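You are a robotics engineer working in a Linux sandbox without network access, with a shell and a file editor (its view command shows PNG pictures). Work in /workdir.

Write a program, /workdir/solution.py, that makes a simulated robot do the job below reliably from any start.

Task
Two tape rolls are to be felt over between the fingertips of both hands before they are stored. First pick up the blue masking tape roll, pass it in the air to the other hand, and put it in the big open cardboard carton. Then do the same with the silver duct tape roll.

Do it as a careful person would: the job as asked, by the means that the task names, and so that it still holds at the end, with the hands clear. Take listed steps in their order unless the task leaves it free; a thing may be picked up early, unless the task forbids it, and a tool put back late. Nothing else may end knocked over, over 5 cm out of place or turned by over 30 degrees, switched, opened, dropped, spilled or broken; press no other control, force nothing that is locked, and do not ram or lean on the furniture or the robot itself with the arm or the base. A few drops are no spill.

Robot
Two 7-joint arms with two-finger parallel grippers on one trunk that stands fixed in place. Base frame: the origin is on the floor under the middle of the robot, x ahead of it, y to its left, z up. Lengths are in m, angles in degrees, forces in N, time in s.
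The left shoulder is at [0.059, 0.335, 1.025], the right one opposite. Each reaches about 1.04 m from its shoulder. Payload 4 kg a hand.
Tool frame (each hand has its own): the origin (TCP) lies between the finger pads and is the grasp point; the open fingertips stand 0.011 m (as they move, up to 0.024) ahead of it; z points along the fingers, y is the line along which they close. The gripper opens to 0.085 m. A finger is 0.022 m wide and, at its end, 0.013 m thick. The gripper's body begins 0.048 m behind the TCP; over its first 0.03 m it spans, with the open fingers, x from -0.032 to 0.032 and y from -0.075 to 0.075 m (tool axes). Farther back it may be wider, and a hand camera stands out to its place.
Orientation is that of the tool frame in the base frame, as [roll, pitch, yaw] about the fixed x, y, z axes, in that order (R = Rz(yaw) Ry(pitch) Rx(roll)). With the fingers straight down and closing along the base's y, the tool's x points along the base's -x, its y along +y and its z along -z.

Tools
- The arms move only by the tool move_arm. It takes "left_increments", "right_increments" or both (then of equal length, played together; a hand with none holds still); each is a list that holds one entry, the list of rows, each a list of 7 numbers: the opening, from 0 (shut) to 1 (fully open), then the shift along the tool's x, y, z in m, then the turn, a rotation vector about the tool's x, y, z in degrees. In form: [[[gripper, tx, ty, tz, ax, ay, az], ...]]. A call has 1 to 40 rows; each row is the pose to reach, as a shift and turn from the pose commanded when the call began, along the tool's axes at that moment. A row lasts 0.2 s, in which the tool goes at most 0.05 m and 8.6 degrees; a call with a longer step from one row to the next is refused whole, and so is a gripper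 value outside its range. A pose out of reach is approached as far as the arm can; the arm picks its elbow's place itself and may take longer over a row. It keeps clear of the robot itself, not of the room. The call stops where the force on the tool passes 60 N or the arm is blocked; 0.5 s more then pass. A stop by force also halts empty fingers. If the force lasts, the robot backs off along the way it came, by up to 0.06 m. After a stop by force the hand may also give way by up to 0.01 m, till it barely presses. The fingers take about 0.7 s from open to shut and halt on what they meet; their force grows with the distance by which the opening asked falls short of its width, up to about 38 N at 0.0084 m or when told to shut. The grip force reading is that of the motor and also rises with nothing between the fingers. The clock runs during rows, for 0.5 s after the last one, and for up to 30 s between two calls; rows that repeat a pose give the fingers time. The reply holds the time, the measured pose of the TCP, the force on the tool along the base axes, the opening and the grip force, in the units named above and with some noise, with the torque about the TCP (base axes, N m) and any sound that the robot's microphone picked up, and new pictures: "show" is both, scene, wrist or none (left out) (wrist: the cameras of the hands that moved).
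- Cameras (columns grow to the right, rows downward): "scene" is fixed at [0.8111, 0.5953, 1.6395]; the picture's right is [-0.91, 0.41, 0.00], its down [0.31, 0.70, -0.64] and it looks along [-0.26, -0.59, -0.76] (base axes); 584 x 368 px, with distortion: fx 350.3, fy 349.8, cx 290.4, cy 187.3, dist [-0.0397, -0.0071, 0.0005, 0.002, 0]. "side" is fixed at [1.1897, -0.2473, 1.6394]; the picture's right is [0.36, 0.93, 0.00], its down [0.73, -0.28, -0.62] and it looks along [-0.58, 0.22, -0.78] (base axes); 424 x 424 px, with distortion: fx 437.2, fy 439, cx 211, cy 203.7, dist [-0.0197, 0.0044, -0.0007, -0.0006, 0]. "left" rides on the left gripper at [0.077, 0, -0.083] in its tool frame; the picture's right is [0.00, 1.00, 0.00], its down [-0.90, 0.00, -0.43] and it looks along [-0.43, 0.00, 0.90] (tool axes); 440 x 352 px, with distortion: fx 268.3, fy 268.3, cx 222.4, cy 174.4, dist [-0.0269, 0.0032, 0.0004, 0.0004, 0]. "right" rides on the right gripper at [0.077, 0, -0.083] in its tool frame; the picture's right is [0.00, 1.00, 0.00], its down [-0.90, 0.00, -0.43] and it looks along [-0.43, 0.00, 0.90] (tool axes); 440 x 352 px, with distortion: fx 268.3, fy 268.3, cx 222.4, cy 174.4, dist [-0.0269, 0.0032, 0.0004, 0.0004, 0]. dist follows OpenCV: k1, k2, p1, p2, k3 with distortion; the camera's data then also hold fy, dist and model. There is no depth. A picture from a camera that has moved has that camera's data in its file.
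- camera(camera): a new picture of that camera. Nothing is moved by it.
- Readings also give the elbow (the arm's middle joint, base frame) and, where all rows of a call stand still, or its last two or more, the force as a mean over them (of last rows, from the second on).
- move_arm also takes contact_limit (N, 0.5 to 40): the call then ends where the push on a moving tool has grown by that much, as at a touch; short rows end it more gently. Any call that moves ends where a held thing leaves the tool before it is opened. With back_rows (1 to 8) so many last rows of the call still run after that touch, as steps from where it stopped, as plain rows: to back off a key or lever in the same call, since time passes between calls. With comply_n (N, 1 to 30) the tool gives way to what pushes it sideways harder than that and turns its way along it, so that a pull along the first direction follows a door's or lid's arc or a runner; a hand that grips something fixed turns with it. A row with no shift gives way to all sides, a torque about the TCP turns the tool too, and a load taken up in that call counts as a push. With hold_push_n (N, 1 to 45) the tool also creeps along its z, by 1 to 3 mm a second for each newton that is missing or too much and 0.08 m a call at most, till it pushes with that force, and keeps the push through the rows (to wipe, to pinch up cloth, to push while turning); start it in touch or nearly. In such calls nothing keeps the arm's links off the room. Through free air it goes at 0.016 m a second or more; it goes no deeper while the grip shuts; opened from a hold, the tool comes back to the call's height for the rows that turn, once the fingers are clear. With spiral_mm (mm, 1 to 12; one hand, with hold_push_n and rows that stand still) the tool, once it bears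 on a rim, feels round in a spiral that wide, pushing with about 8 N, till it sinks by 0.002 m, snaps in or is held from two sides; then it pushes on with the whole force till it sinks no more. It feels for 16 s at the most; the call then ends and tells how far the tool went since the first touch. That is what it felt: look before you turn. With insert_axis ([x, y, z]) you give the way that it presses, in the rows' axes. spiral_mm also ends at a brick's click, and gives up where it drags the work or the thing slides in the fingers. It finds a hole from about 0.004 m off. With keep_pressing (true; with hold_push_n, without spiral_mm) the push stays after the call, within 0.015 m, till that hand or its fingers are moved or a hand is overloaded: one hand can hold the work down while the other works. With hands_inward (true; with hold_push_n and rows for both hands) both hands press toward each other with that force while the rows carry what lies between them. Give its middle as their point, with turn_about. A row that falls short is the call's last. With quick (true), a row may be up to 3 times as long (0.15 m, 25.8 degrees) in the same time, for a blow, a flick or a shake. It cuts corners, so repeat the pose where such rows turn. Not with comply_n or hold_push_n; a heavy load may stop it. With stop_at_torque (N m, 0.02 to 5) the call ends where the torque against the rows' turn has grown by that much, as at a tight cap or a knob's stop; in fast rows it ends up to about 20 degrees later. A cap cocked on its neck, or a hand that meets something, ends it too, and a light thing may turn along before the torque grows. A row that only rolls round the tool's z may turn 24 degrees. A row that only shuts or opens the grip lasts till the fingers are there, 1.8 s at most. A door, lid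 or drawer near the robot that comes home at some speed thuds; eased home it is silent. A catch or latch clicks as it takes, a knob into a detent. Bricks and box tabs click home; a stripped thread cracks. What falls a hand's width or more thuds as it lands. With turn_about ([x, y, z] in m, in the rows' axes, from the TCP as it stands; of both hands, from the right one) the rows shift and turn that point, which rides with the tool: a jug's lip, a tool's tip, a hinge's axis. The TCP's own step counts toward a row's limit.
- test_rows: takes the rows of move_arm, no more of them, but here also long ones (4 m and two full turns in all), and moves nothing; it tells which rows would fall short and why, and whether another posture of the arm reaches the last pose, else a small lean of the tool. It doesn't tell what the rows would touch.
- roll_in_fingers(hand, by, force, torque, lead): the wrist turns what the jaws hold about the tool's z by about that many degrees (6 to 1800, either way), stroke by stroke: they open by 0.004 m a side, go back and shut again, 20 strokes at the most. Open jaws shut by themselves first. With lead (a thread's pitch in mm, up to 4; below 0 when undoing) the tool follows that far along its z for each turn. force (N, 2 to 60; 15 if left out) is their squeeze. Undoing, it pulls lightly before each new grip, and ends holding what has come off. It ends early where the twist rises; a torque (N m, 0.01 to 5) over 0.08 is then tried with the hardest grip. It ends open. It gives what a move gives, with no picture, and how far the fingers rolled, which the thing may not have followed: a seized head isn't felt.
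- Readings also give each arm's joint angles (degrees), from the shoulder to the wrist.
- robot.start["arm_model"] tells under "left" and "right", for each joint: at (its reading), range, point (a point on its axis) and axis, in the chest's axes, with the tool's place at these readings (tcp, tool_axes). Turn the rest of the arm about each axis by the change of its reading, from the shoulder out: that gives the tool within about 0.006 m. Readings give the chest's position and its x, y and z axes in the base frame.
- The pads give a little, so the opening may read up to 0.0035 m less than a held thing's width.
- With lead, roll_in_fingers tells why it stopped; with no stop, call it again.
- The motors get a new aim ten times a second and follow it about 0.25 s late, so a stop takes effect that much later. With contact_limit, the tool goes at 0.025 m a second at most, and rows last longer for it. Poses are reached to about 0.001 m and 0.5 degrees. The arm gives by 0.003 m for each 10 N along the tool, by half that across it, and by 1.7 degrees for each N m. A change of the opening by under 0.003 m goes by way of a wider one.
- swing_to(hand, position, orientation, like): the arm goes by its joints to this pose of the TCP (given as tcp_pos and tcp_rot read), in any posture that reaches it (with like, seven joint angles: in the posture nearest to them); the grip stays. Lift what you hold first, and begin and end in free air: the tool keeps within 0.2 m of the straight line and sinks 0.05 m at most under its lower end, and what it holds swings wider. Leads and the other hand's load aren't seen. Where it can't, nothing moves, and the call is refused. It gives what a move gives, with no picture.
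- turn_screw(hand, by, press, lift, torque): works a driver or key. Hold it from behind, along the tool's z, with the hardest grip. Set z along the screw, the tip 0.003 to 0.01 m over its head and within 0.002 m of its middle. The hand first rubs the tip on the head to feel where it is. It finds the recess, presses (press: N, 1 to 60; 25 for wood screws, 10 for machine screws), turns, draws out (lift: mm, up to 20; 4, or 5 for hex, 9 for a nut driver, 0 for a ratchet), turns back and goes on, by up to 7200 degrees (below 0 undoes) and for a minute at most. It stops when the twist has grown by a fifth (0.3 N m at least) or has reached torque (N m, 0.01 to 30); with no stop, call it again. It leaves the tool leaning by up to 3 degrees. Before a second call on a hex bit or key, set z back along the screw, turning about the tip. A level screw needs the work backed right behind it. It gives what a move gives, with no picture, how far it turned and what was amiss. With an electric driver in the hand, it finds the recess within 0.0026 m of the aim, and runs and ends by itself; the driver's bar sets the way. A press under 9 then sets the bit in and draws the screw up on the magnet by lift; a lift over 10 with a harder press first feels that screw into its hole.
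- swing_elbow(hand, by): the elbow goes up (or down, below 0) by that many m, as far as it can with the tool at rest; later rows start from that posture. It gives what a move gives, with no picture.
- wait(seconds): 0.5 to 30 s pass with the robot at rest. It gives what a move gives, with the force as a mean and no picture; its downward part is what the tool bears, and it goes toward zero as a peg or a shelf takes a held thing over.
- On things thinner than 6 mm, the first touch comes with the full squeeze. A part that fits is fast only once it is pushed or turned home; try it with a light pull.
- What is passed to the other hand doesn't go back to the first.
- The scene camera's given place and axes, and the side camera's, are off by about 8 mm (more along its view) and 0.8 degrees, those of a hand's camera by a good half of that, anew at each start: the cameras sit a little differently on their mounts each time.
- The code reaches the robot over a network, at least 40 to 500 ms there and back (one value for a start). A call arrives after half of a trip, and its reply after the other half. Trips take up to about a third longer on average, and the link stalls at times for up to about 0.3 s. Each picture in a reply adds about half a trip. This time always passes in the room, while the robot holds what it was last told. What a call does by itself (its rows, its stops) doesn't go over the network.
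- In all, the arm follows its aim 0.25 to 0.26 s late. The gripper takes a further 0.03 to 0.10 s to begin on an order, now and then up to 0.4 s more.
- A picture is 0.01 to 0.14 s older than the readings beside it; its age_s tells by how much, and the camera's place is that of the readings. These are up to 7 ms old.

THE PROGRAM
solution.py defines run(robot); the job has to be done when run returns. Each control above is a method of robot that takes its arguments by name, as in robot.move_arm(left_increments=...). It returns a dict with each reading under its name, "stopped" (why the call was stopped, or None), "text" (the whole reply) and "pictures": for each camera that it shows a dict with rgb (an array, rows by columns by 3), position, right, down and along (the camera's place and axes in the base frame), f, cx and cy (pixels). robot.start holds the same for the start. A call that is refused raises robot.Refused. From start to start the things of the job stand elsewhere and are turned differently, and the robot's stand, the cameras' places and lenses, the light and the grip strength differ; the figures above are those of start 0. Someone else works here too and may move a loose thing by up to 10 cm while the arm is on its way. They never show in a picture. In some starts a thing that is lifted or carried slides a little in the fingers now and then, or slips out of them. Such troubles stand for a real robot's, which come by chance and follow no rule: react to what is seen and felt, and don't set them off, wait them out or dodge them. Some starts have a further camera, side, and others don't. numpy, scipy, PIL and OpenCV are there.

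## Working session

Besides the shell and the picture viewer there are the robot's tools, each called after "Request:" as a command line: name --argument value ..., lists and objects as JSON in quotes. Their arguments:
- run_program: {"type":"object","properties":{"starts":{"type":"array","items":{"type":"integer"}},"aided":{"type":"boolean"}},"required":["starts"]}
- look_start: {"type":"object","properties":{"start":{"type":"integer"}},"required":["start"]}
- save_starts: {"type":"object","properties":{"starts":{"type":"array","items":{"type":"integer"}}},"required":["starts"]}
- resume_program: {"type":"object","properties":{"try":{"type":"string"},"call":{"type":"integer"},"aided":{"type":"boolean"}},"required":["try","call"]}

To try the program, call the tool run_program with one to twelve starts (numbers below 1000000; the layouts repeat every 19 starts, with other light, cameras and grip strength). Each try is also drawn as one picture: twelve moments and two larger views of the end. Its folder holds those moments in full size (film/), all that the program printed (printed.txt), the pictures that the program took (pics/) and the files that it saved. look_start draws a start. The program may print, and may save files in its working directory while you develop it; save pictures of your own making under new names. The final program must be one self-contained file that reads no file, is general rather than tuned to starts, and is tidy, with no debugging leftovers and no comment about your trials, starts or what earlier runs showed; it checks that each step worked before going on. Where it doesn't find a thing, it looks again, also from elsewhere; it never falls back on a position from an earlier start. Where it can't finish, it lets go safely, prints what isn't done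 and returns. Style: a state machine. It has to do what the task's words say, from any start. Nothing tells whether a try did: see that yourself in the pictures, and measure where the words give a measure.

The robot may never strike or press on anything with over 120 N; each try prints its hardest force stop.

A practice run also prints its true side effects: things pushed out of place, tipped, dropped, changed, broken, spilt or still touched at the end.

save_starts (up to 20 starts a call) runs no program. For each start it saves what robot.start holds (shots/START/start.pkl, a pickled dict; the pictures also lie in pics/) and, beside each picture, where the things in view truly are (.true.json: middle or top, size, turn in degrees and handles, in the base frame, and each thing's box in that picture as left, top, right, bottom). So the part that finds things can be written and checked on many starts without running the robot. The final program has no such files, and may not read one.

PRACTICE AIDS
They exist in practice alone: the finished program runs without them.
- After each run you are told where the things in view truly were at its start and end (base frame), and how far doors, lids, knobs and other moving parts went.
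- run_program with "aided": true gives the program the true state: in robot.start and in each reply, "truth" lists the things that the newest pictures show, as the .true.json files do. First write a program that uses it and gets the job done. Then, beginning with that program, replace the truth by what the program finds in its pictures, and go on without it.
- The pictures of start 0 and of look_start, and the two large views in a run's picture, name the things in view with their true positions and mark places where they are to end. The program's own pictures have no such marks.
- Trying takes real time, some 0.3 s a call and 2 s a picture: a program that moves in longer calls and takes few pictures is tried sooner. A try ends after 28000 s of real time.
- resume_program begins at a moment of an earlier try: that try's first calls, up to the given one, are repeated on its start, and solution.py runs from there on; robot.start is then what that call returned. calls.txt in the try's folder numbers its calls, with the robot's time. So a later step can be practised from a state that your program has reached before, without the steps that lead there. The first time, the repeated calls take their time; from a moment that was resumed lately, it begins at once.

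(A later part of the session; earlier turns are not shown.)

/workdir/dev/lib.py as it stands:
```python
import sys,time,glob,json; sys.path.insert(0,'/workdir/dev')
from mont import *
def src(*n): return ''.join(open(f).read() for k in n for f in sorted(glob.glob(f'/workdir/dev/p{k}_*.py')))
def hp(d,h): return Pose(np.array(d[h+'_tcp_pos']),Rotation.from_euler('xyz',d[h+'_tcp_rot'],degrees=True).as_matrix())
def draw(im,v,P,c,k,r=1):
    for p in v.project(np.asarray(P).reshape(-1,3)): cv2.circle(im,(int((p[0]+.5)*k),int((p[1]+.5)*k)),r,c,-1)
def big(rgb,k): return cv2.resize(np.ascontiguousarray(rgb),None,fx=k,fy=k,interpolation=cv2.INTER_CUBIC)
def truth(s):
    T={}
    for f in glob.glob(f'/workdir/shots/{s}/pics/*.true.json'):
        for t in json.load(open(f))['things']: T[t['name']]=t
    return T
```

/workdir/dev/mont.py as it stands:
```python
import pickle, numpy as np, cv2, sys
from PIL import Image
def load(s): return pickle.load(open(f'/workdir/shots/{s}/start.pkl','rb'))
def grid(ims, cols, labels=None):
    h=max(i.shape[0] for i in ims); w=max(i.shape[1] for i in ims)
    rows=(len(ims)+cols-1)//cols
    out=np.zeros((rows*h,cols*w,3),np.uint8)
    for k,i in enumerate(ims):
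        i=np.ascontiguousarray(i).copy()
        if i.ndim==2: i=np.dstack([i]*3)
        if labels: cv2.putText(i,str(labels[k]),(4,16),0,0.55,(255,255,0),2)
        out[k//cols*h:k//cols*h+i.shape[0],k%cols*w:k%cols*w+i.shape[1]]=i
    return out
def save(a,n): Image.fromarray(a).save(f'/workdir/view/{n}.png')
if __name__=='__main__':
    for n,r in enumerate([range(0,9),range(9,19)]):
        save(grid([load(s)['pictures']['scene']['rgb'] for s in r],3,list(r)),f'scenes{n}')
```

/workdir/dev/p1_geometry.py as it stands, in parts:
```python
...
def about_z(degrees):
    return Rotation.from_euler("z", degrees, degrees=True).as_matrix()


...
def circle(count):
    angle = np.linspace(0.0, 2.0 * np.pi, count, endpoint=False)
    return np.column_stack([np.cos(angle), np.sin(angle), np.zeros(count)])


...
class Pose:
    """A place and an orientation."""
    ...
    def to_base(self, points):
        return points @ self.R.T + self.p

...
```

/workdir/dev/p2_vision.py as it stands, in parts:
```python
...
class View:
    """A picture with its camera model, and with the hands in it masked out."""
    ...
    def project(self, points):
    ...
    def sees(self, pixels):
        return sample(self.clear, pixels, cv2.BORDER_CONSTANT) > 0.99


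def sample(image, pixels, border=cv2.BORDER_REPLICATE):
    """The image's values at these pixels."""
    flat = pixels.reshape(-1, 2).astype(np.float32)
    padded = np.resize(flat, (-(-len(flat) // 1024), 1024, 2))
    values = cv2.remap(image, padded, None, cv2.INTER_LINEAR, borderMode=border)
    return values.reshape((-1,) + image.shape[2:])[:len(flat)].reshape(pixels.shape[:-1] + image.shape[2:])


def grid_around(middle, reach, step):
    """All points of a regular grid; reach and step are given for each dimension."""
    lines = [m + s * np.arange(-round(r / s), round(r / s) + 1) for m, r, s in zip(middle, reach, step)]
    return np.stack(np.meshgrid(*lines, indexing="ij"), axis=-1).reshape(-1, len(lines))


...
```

```bash
cd /workdir && cat > dev/t4.py <<'E'
exec(open('/workdir/dev/lib.py').read()); exec(src(1,2))
S=[0,1,2,3,4,5,6,9,11,13,15,17]
save(grid([load(s)['pictures']['right']['rgb'] for s in S],4,S),'a')
L=pickle.load(open('runs/004_start4/log.pkl','rb'))
save(grid([big(l['pic']['rgb'],1.5) for l in L if l['tag'].split()[0] in('over','placed')][2:]+[big(load(4)['pictures']['scene']['rgb'],1.13),big(load(4)['pictures']['right']['rgb'],1.5)],2),'b')
E
python dev/t4.py | cut -c1-700
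```

```text
(no output)
```

View /workdir/view/a.png

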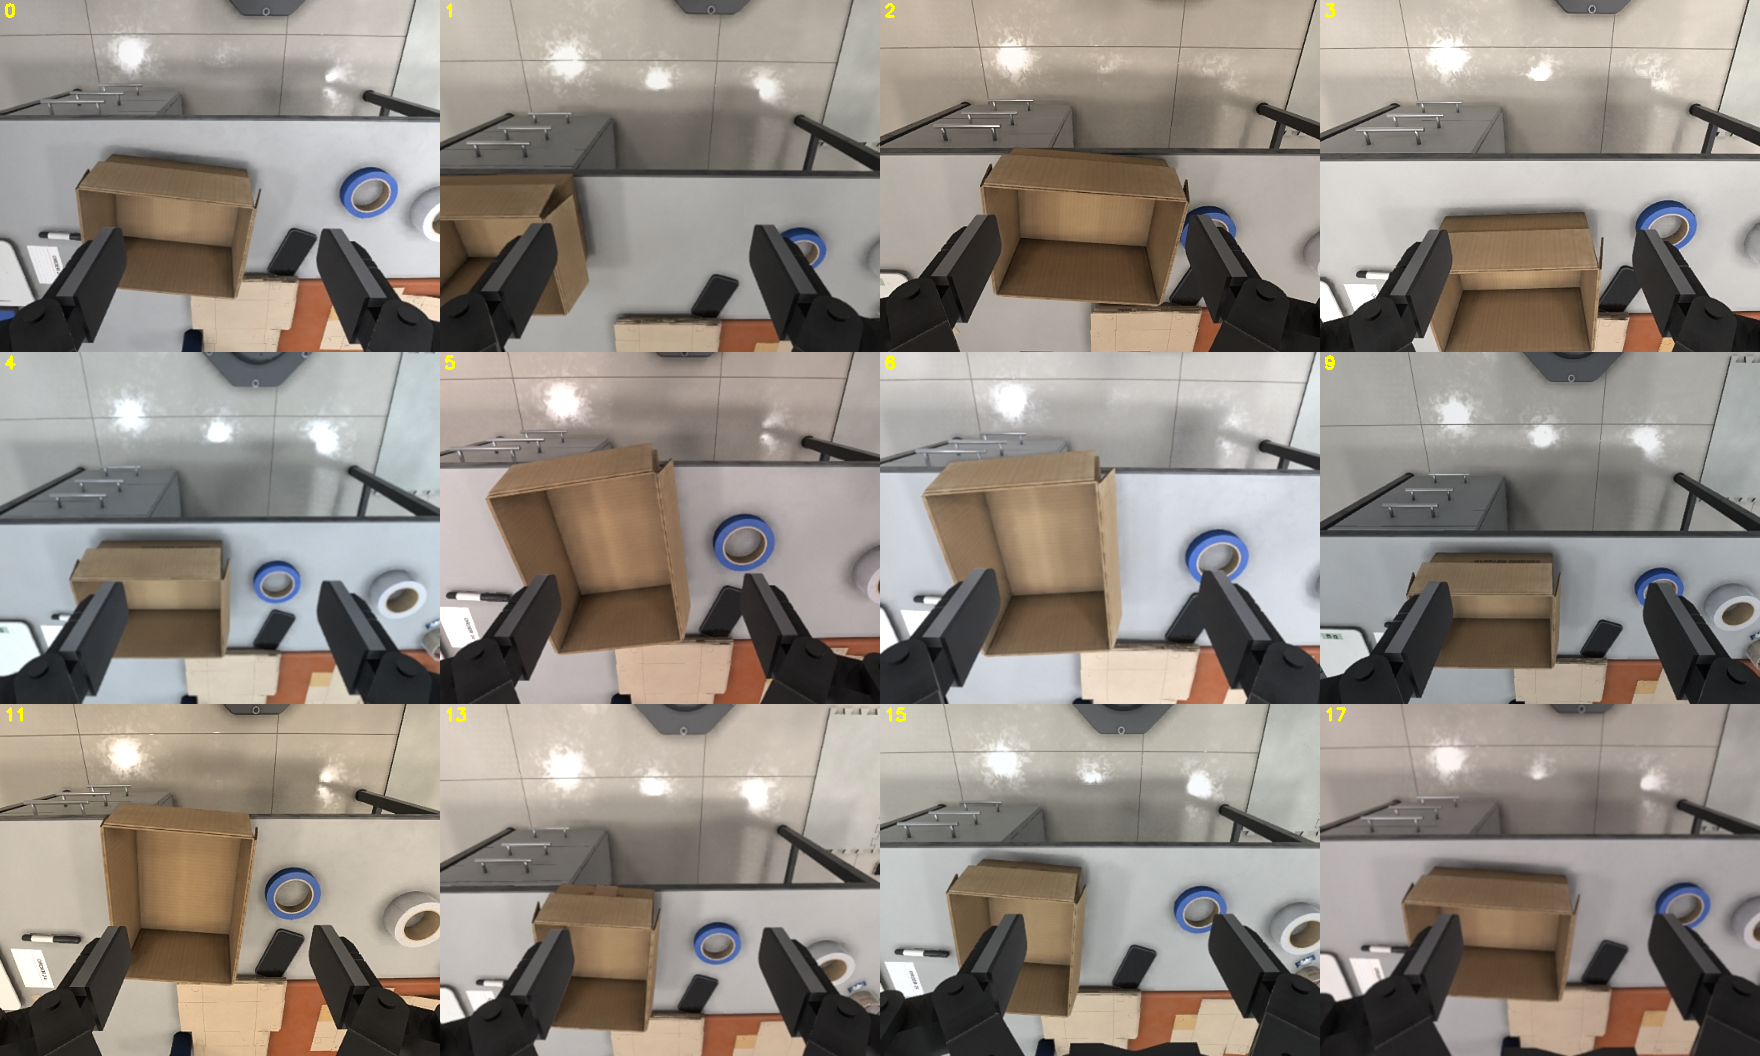

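View /workdir/view/b.png

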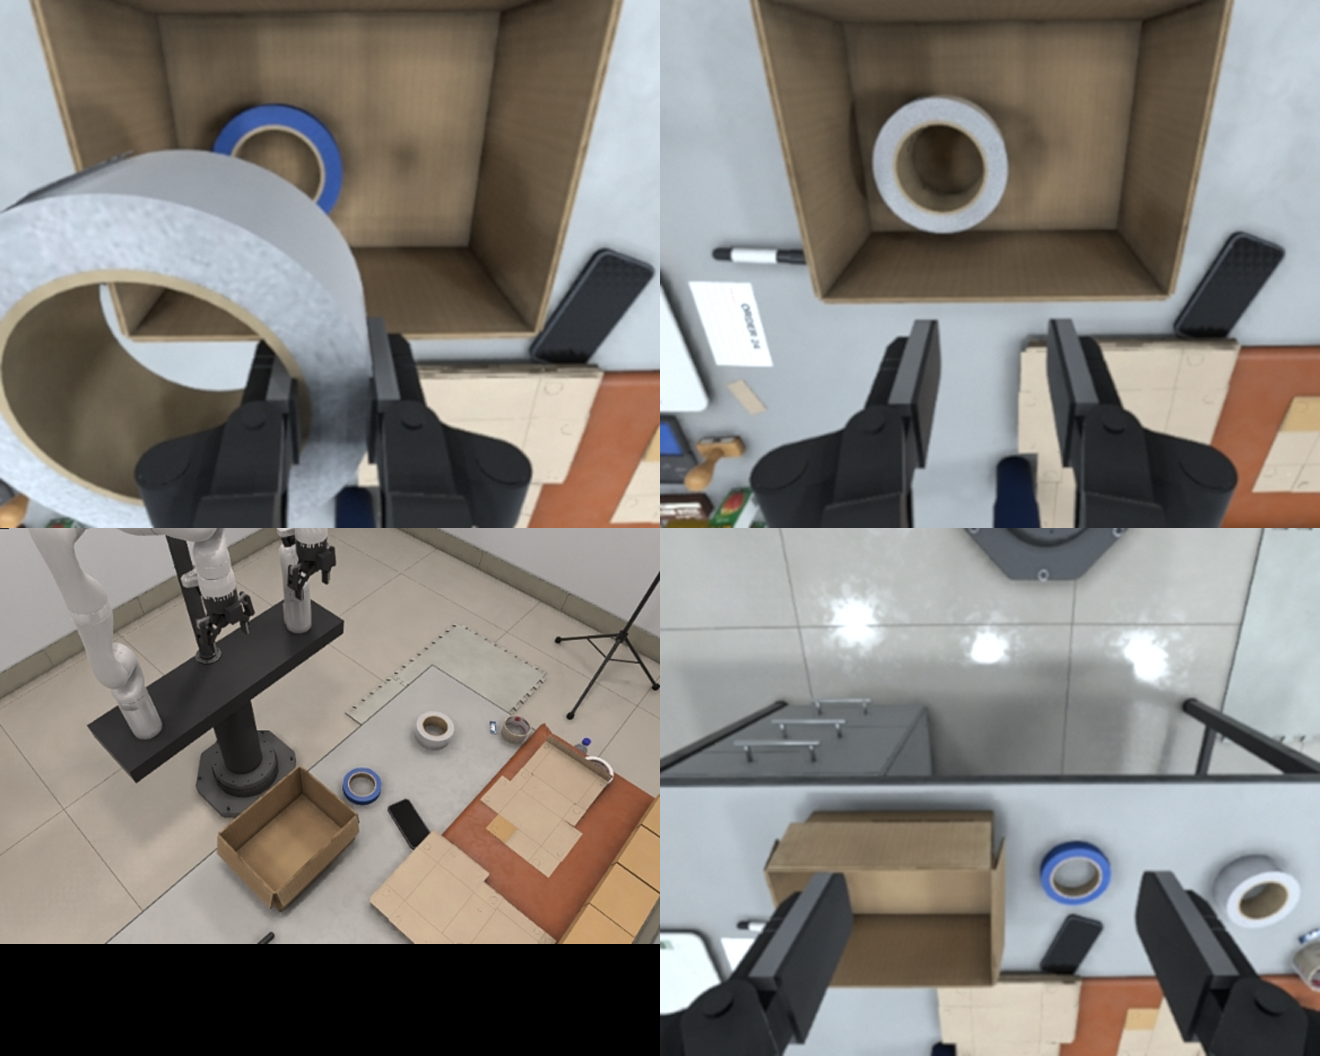

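```bash
cd /workdir && cat > dev/t4.py <<'E'
exec(open('/workdir/dev/lib.py').read()); exec(src(1,2))
def grey(v):
    ok=(v.light>np.median(v.light))&(v.warmth>-0.35)&(v.rgb.max(2)<250)
    return np.percentile(v.warmth[ok],20)
for s in range(0,19):
  d=load(s);T=truth(s);c=T['carton'];out=''
  for cam in('right','scene'):
    v=View(d['pictures'][cam],hands=[(hp(d,h),.085) for h in('left','right')]); g=grey(v)
    def at(P):
        px=v.project(P); ok=v.sees(px); return sample(v.rgb,px)[ok]
    P=Pose(np.array(c['top'])+[0,0,.144],about_z(c['yaw'])).to_base(grid_around([0,0,0],[.11,.08,0],[.01,.01,1]))
    k=at(P); w=np.log(k[:,0]/k[:,2])-g; rg=np.log(k[:,0]/k[:,1])-g/2
    m=np.array(T['masking tape']['centre']);m[2]=.71
    t=at(m+circle(40)*.075); tw=np.median(np.log(t[:,0]/t[:,2])) if len(t) else np.nan
    f=at(np.array(T['duct tape']['centre'])+[0,0,.024]+circle(40)*.049); fw=np.median(np.log(f[:,0]/f[:,2]))-g if len(f) else np.nan
    out+=' | %s g=%.2f table=%.2f duct=%.2f w=%s rg/w=%s'%(cam,g,tw,fw,np.percentile(w,[5,50,95]).round(2),np.percentile(rg/w,[5,95]).round(2))
  print(s,out)
for f in ['runs/004_start4/log.pkl','runs/004_start1/log.pkl']:
  print([round(float(grey(View(l['pic']))),2) for l in pickle.load(open(f,'rb')) if l['cam']=='left'])
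  print([round(float(np.percentile(View(l['pic']).light,80)),2) for l in pickle.load(open(f,'rb')) if l['cam']=='left'])
d=load(0);v=View(d['pictures']['right']);g=grey(v)
for n,p in(('stack',(240,320)),('mat',(308,305)),('floor',(300,80)),('phone',(292,252))):
    k=v.rgb[p[1],p[0]];print(n,k,np.log(k[0]/k[2])-g,np.log(k[0]/k[1])-g/2)
E
python dev/t4.py 2>&1| cut -c1-700
```

```text
0  | right g=-0.02 table=-0.02 duct=0.01 w=[0.4  0.48 0.53] rg/w=[0.41 0.46] | scene g=-0.05 table=-0.04 duct=0.01 w=[0.43 0.47 0.51] rg/w=[0.4  0.44]
1  | right g=0.03 table=0.02 duct=nan w=[0.41 0.48 0.6 ] rg/w=[0.39 0.44] | scene g=-0.05 table=-0.03 duct=0.02 w=[0.44 0.53 0.56] rg/w=[0.42 0.47]
2  | right g=0.09 table=0.09 duct=nan w=[0.42 0.5  0.57] rg/w=[0.39 0.44] | scene g=0.01 table=0.33 duct=0.02 w=[0.44 0.52 0.55] rg/w=[0.4  0.45]
3  | right g=0.03 table=0.03 duct=nan w=[0.39 0.5  0.54] rg/w=[0.41 0.45] | scene g=0.09 table=0.11 duct=0.01 w=[0.45 0.53 0.57] rg/w=[0.4  0.44]
4  | right g=-0.09 table=-0.10 duct=-0.01 w=[0.42 0.51 0.55] rg/w=[0.38 0.43] | scene g=0.06 table=0.06 duct=0.01 w=[0.43 0.46 0.51] rg/w=[0.39 0.44]
5  | right g=0.05 table=0.05 duct=nan w=[0.42 0.46 0.53] rg/w=[0.46 0.5 ] | scene g=-0.01 table=-0.00 duct=0.00 w=[0.42 0.46 0.53] rg/w=[0.45 0.49]
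6  | right g=-0.05 table=-0.05 duct=nan w=[0.41 0.47 0.54] rg/w=[0.41 0.46] | scene g=-0.01 table=-0.00 duct=0.01 w=[0.42 0.47 0.52] rg/w=[0.44 0.49]
7  | right g=0.01 table=0.00 duct=0.10 w=[0.29 0.49 0.54] rg/w=[0.38 0.45] | scene g=0.01 table=0.03 duct=0.02 w=[0.46 0.52 0.54] rg/w=[0.43 0.46]
8  | right g=-0.04 table=-0.04 duct=-0.00 w=[0.42 0.48 0.55] rg/w=[0.42 0.46] | scene g=0.01 table=0.01 duct=0.00 w=[0.41 0.45 0.5 ] rg/w=[0.42 0.46]
9  | right g=-0.04 table=-0.05 duct=-0.01 w=[0.41 0.5  0.53] rg/w=[0.4  0.44] | scene g=-0.04 table=-0.04 duct=0.03 w=[0.44 0.51 0.56] rg/w=[0.42 0.46]
10  | right g=-0.01 table=-0.02 duct=nan w=[0.42 0.49 0.54] rg/w=[0.41 0.46] | scene g=-0.06 table=-0.06 duct=0.00 w=[0.41 0.46 0.51] rg/w=[0.4  0.44]
11  | right g=0.14 table=0.14 duct=0.00 w=[0.41 0.46 0.58] rg/w=[0.35 0.4 ] | scene g=0.04 table=0.06 duct=0.01 w=[0.43 0.47 0.54] rg/w=[0.38 0.42]
12  | right g=0.05 table=0.05 duct=nan w=[0.41 0.51 0.56] rg/w=[0.4  0.46] | scene g=-0.09 table=-0.07 duct=0.02 w=[0.44 0.46 0.52] rg/w=[0.4  0.45]
13  | right g=0.04 table=0.04 duct=-0.01 w=[0.38 0.45 0.58] rg/w=[0.39 0.46] | scene g=0.08 table=0.07 duct=-0.01 w=[0.42 0.45 0.54] rg/w=[0.42 0.48]
14  | right g=-0.04 table=-0.04 duct=-0.01 w=[0.39 0.44 0.55] rg/w=[0.42 0.45] | scene g=-0.10 table=-0.09 duct=0.01 w=[0.42 0.47 0.52] rg/w=[0.41 0.45]
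15  | right g=-0.01 table=-0.01 duct=-0.00 w=[0.01 0.47 0.54] rg/w=[0.28 0.5 ] | scene g=0.05 table=0.07 duct=0.02 w=[0.44 0.52 0.55] rg/w=[0.39 0.42]
16  | right g=0.05 table=0.04 duct=-0.02 w=[0.43 0.5  0.54] rg/w=[0.42 0.46] | scene g=-0.01 table=0.02 duct=0.03 w=[0.44 0.49 0.56] rg/w=[0.41 0.46]
17  | right g=0.03 table=0.02 duct=-0.00 w=[0.03 0.49 0.54] rg/w=[0.45 1.3 ] | scene g=-0.05 table=-0.02 duct=0.02 w=[0.44 0.5  0.53] rg/w=[0.44 0.47]
18  | right g=-0.02 table=-0.02 duct=-0.02 w=[0.41 0.52 0.55] rg/w=[0.43 0.47] | scene g=-0.04 table=-0.02 duct=0.02 w=[0.44 0.47 0.55] rg/w=[0.43 0.47]
[-0.01, -0.01, -0.01, -0.01, -0.04, -0.01, -0.01, -0.02, -0.02, -0.04]
[5.04, 5.06, 4.96, 5.14, 5.07, 5.14, 5.09, 5.05, 5.08, 5.08]
[0.01, 0.01, 0.01, 0.01, -0.02, 0.01, 0.01, 0.01, 0.01, -0.01]
[5.35, 5.26, 5.25, 5.36, 5.29, 5.37, 5.36, 5.24, 5.36, 5.24]
stack [217.69754 197.85497 177.57446] 0.22144245 0.10443534
mat [178.71396 107.00981  74.14437] 0.89749825 0.52172893
floor [159.48802 154.82349 147.87392] 0.09333463 0.0385461
phone [51.09236 51.31364 52.8351 ] -0.015814861 0.004541312
```

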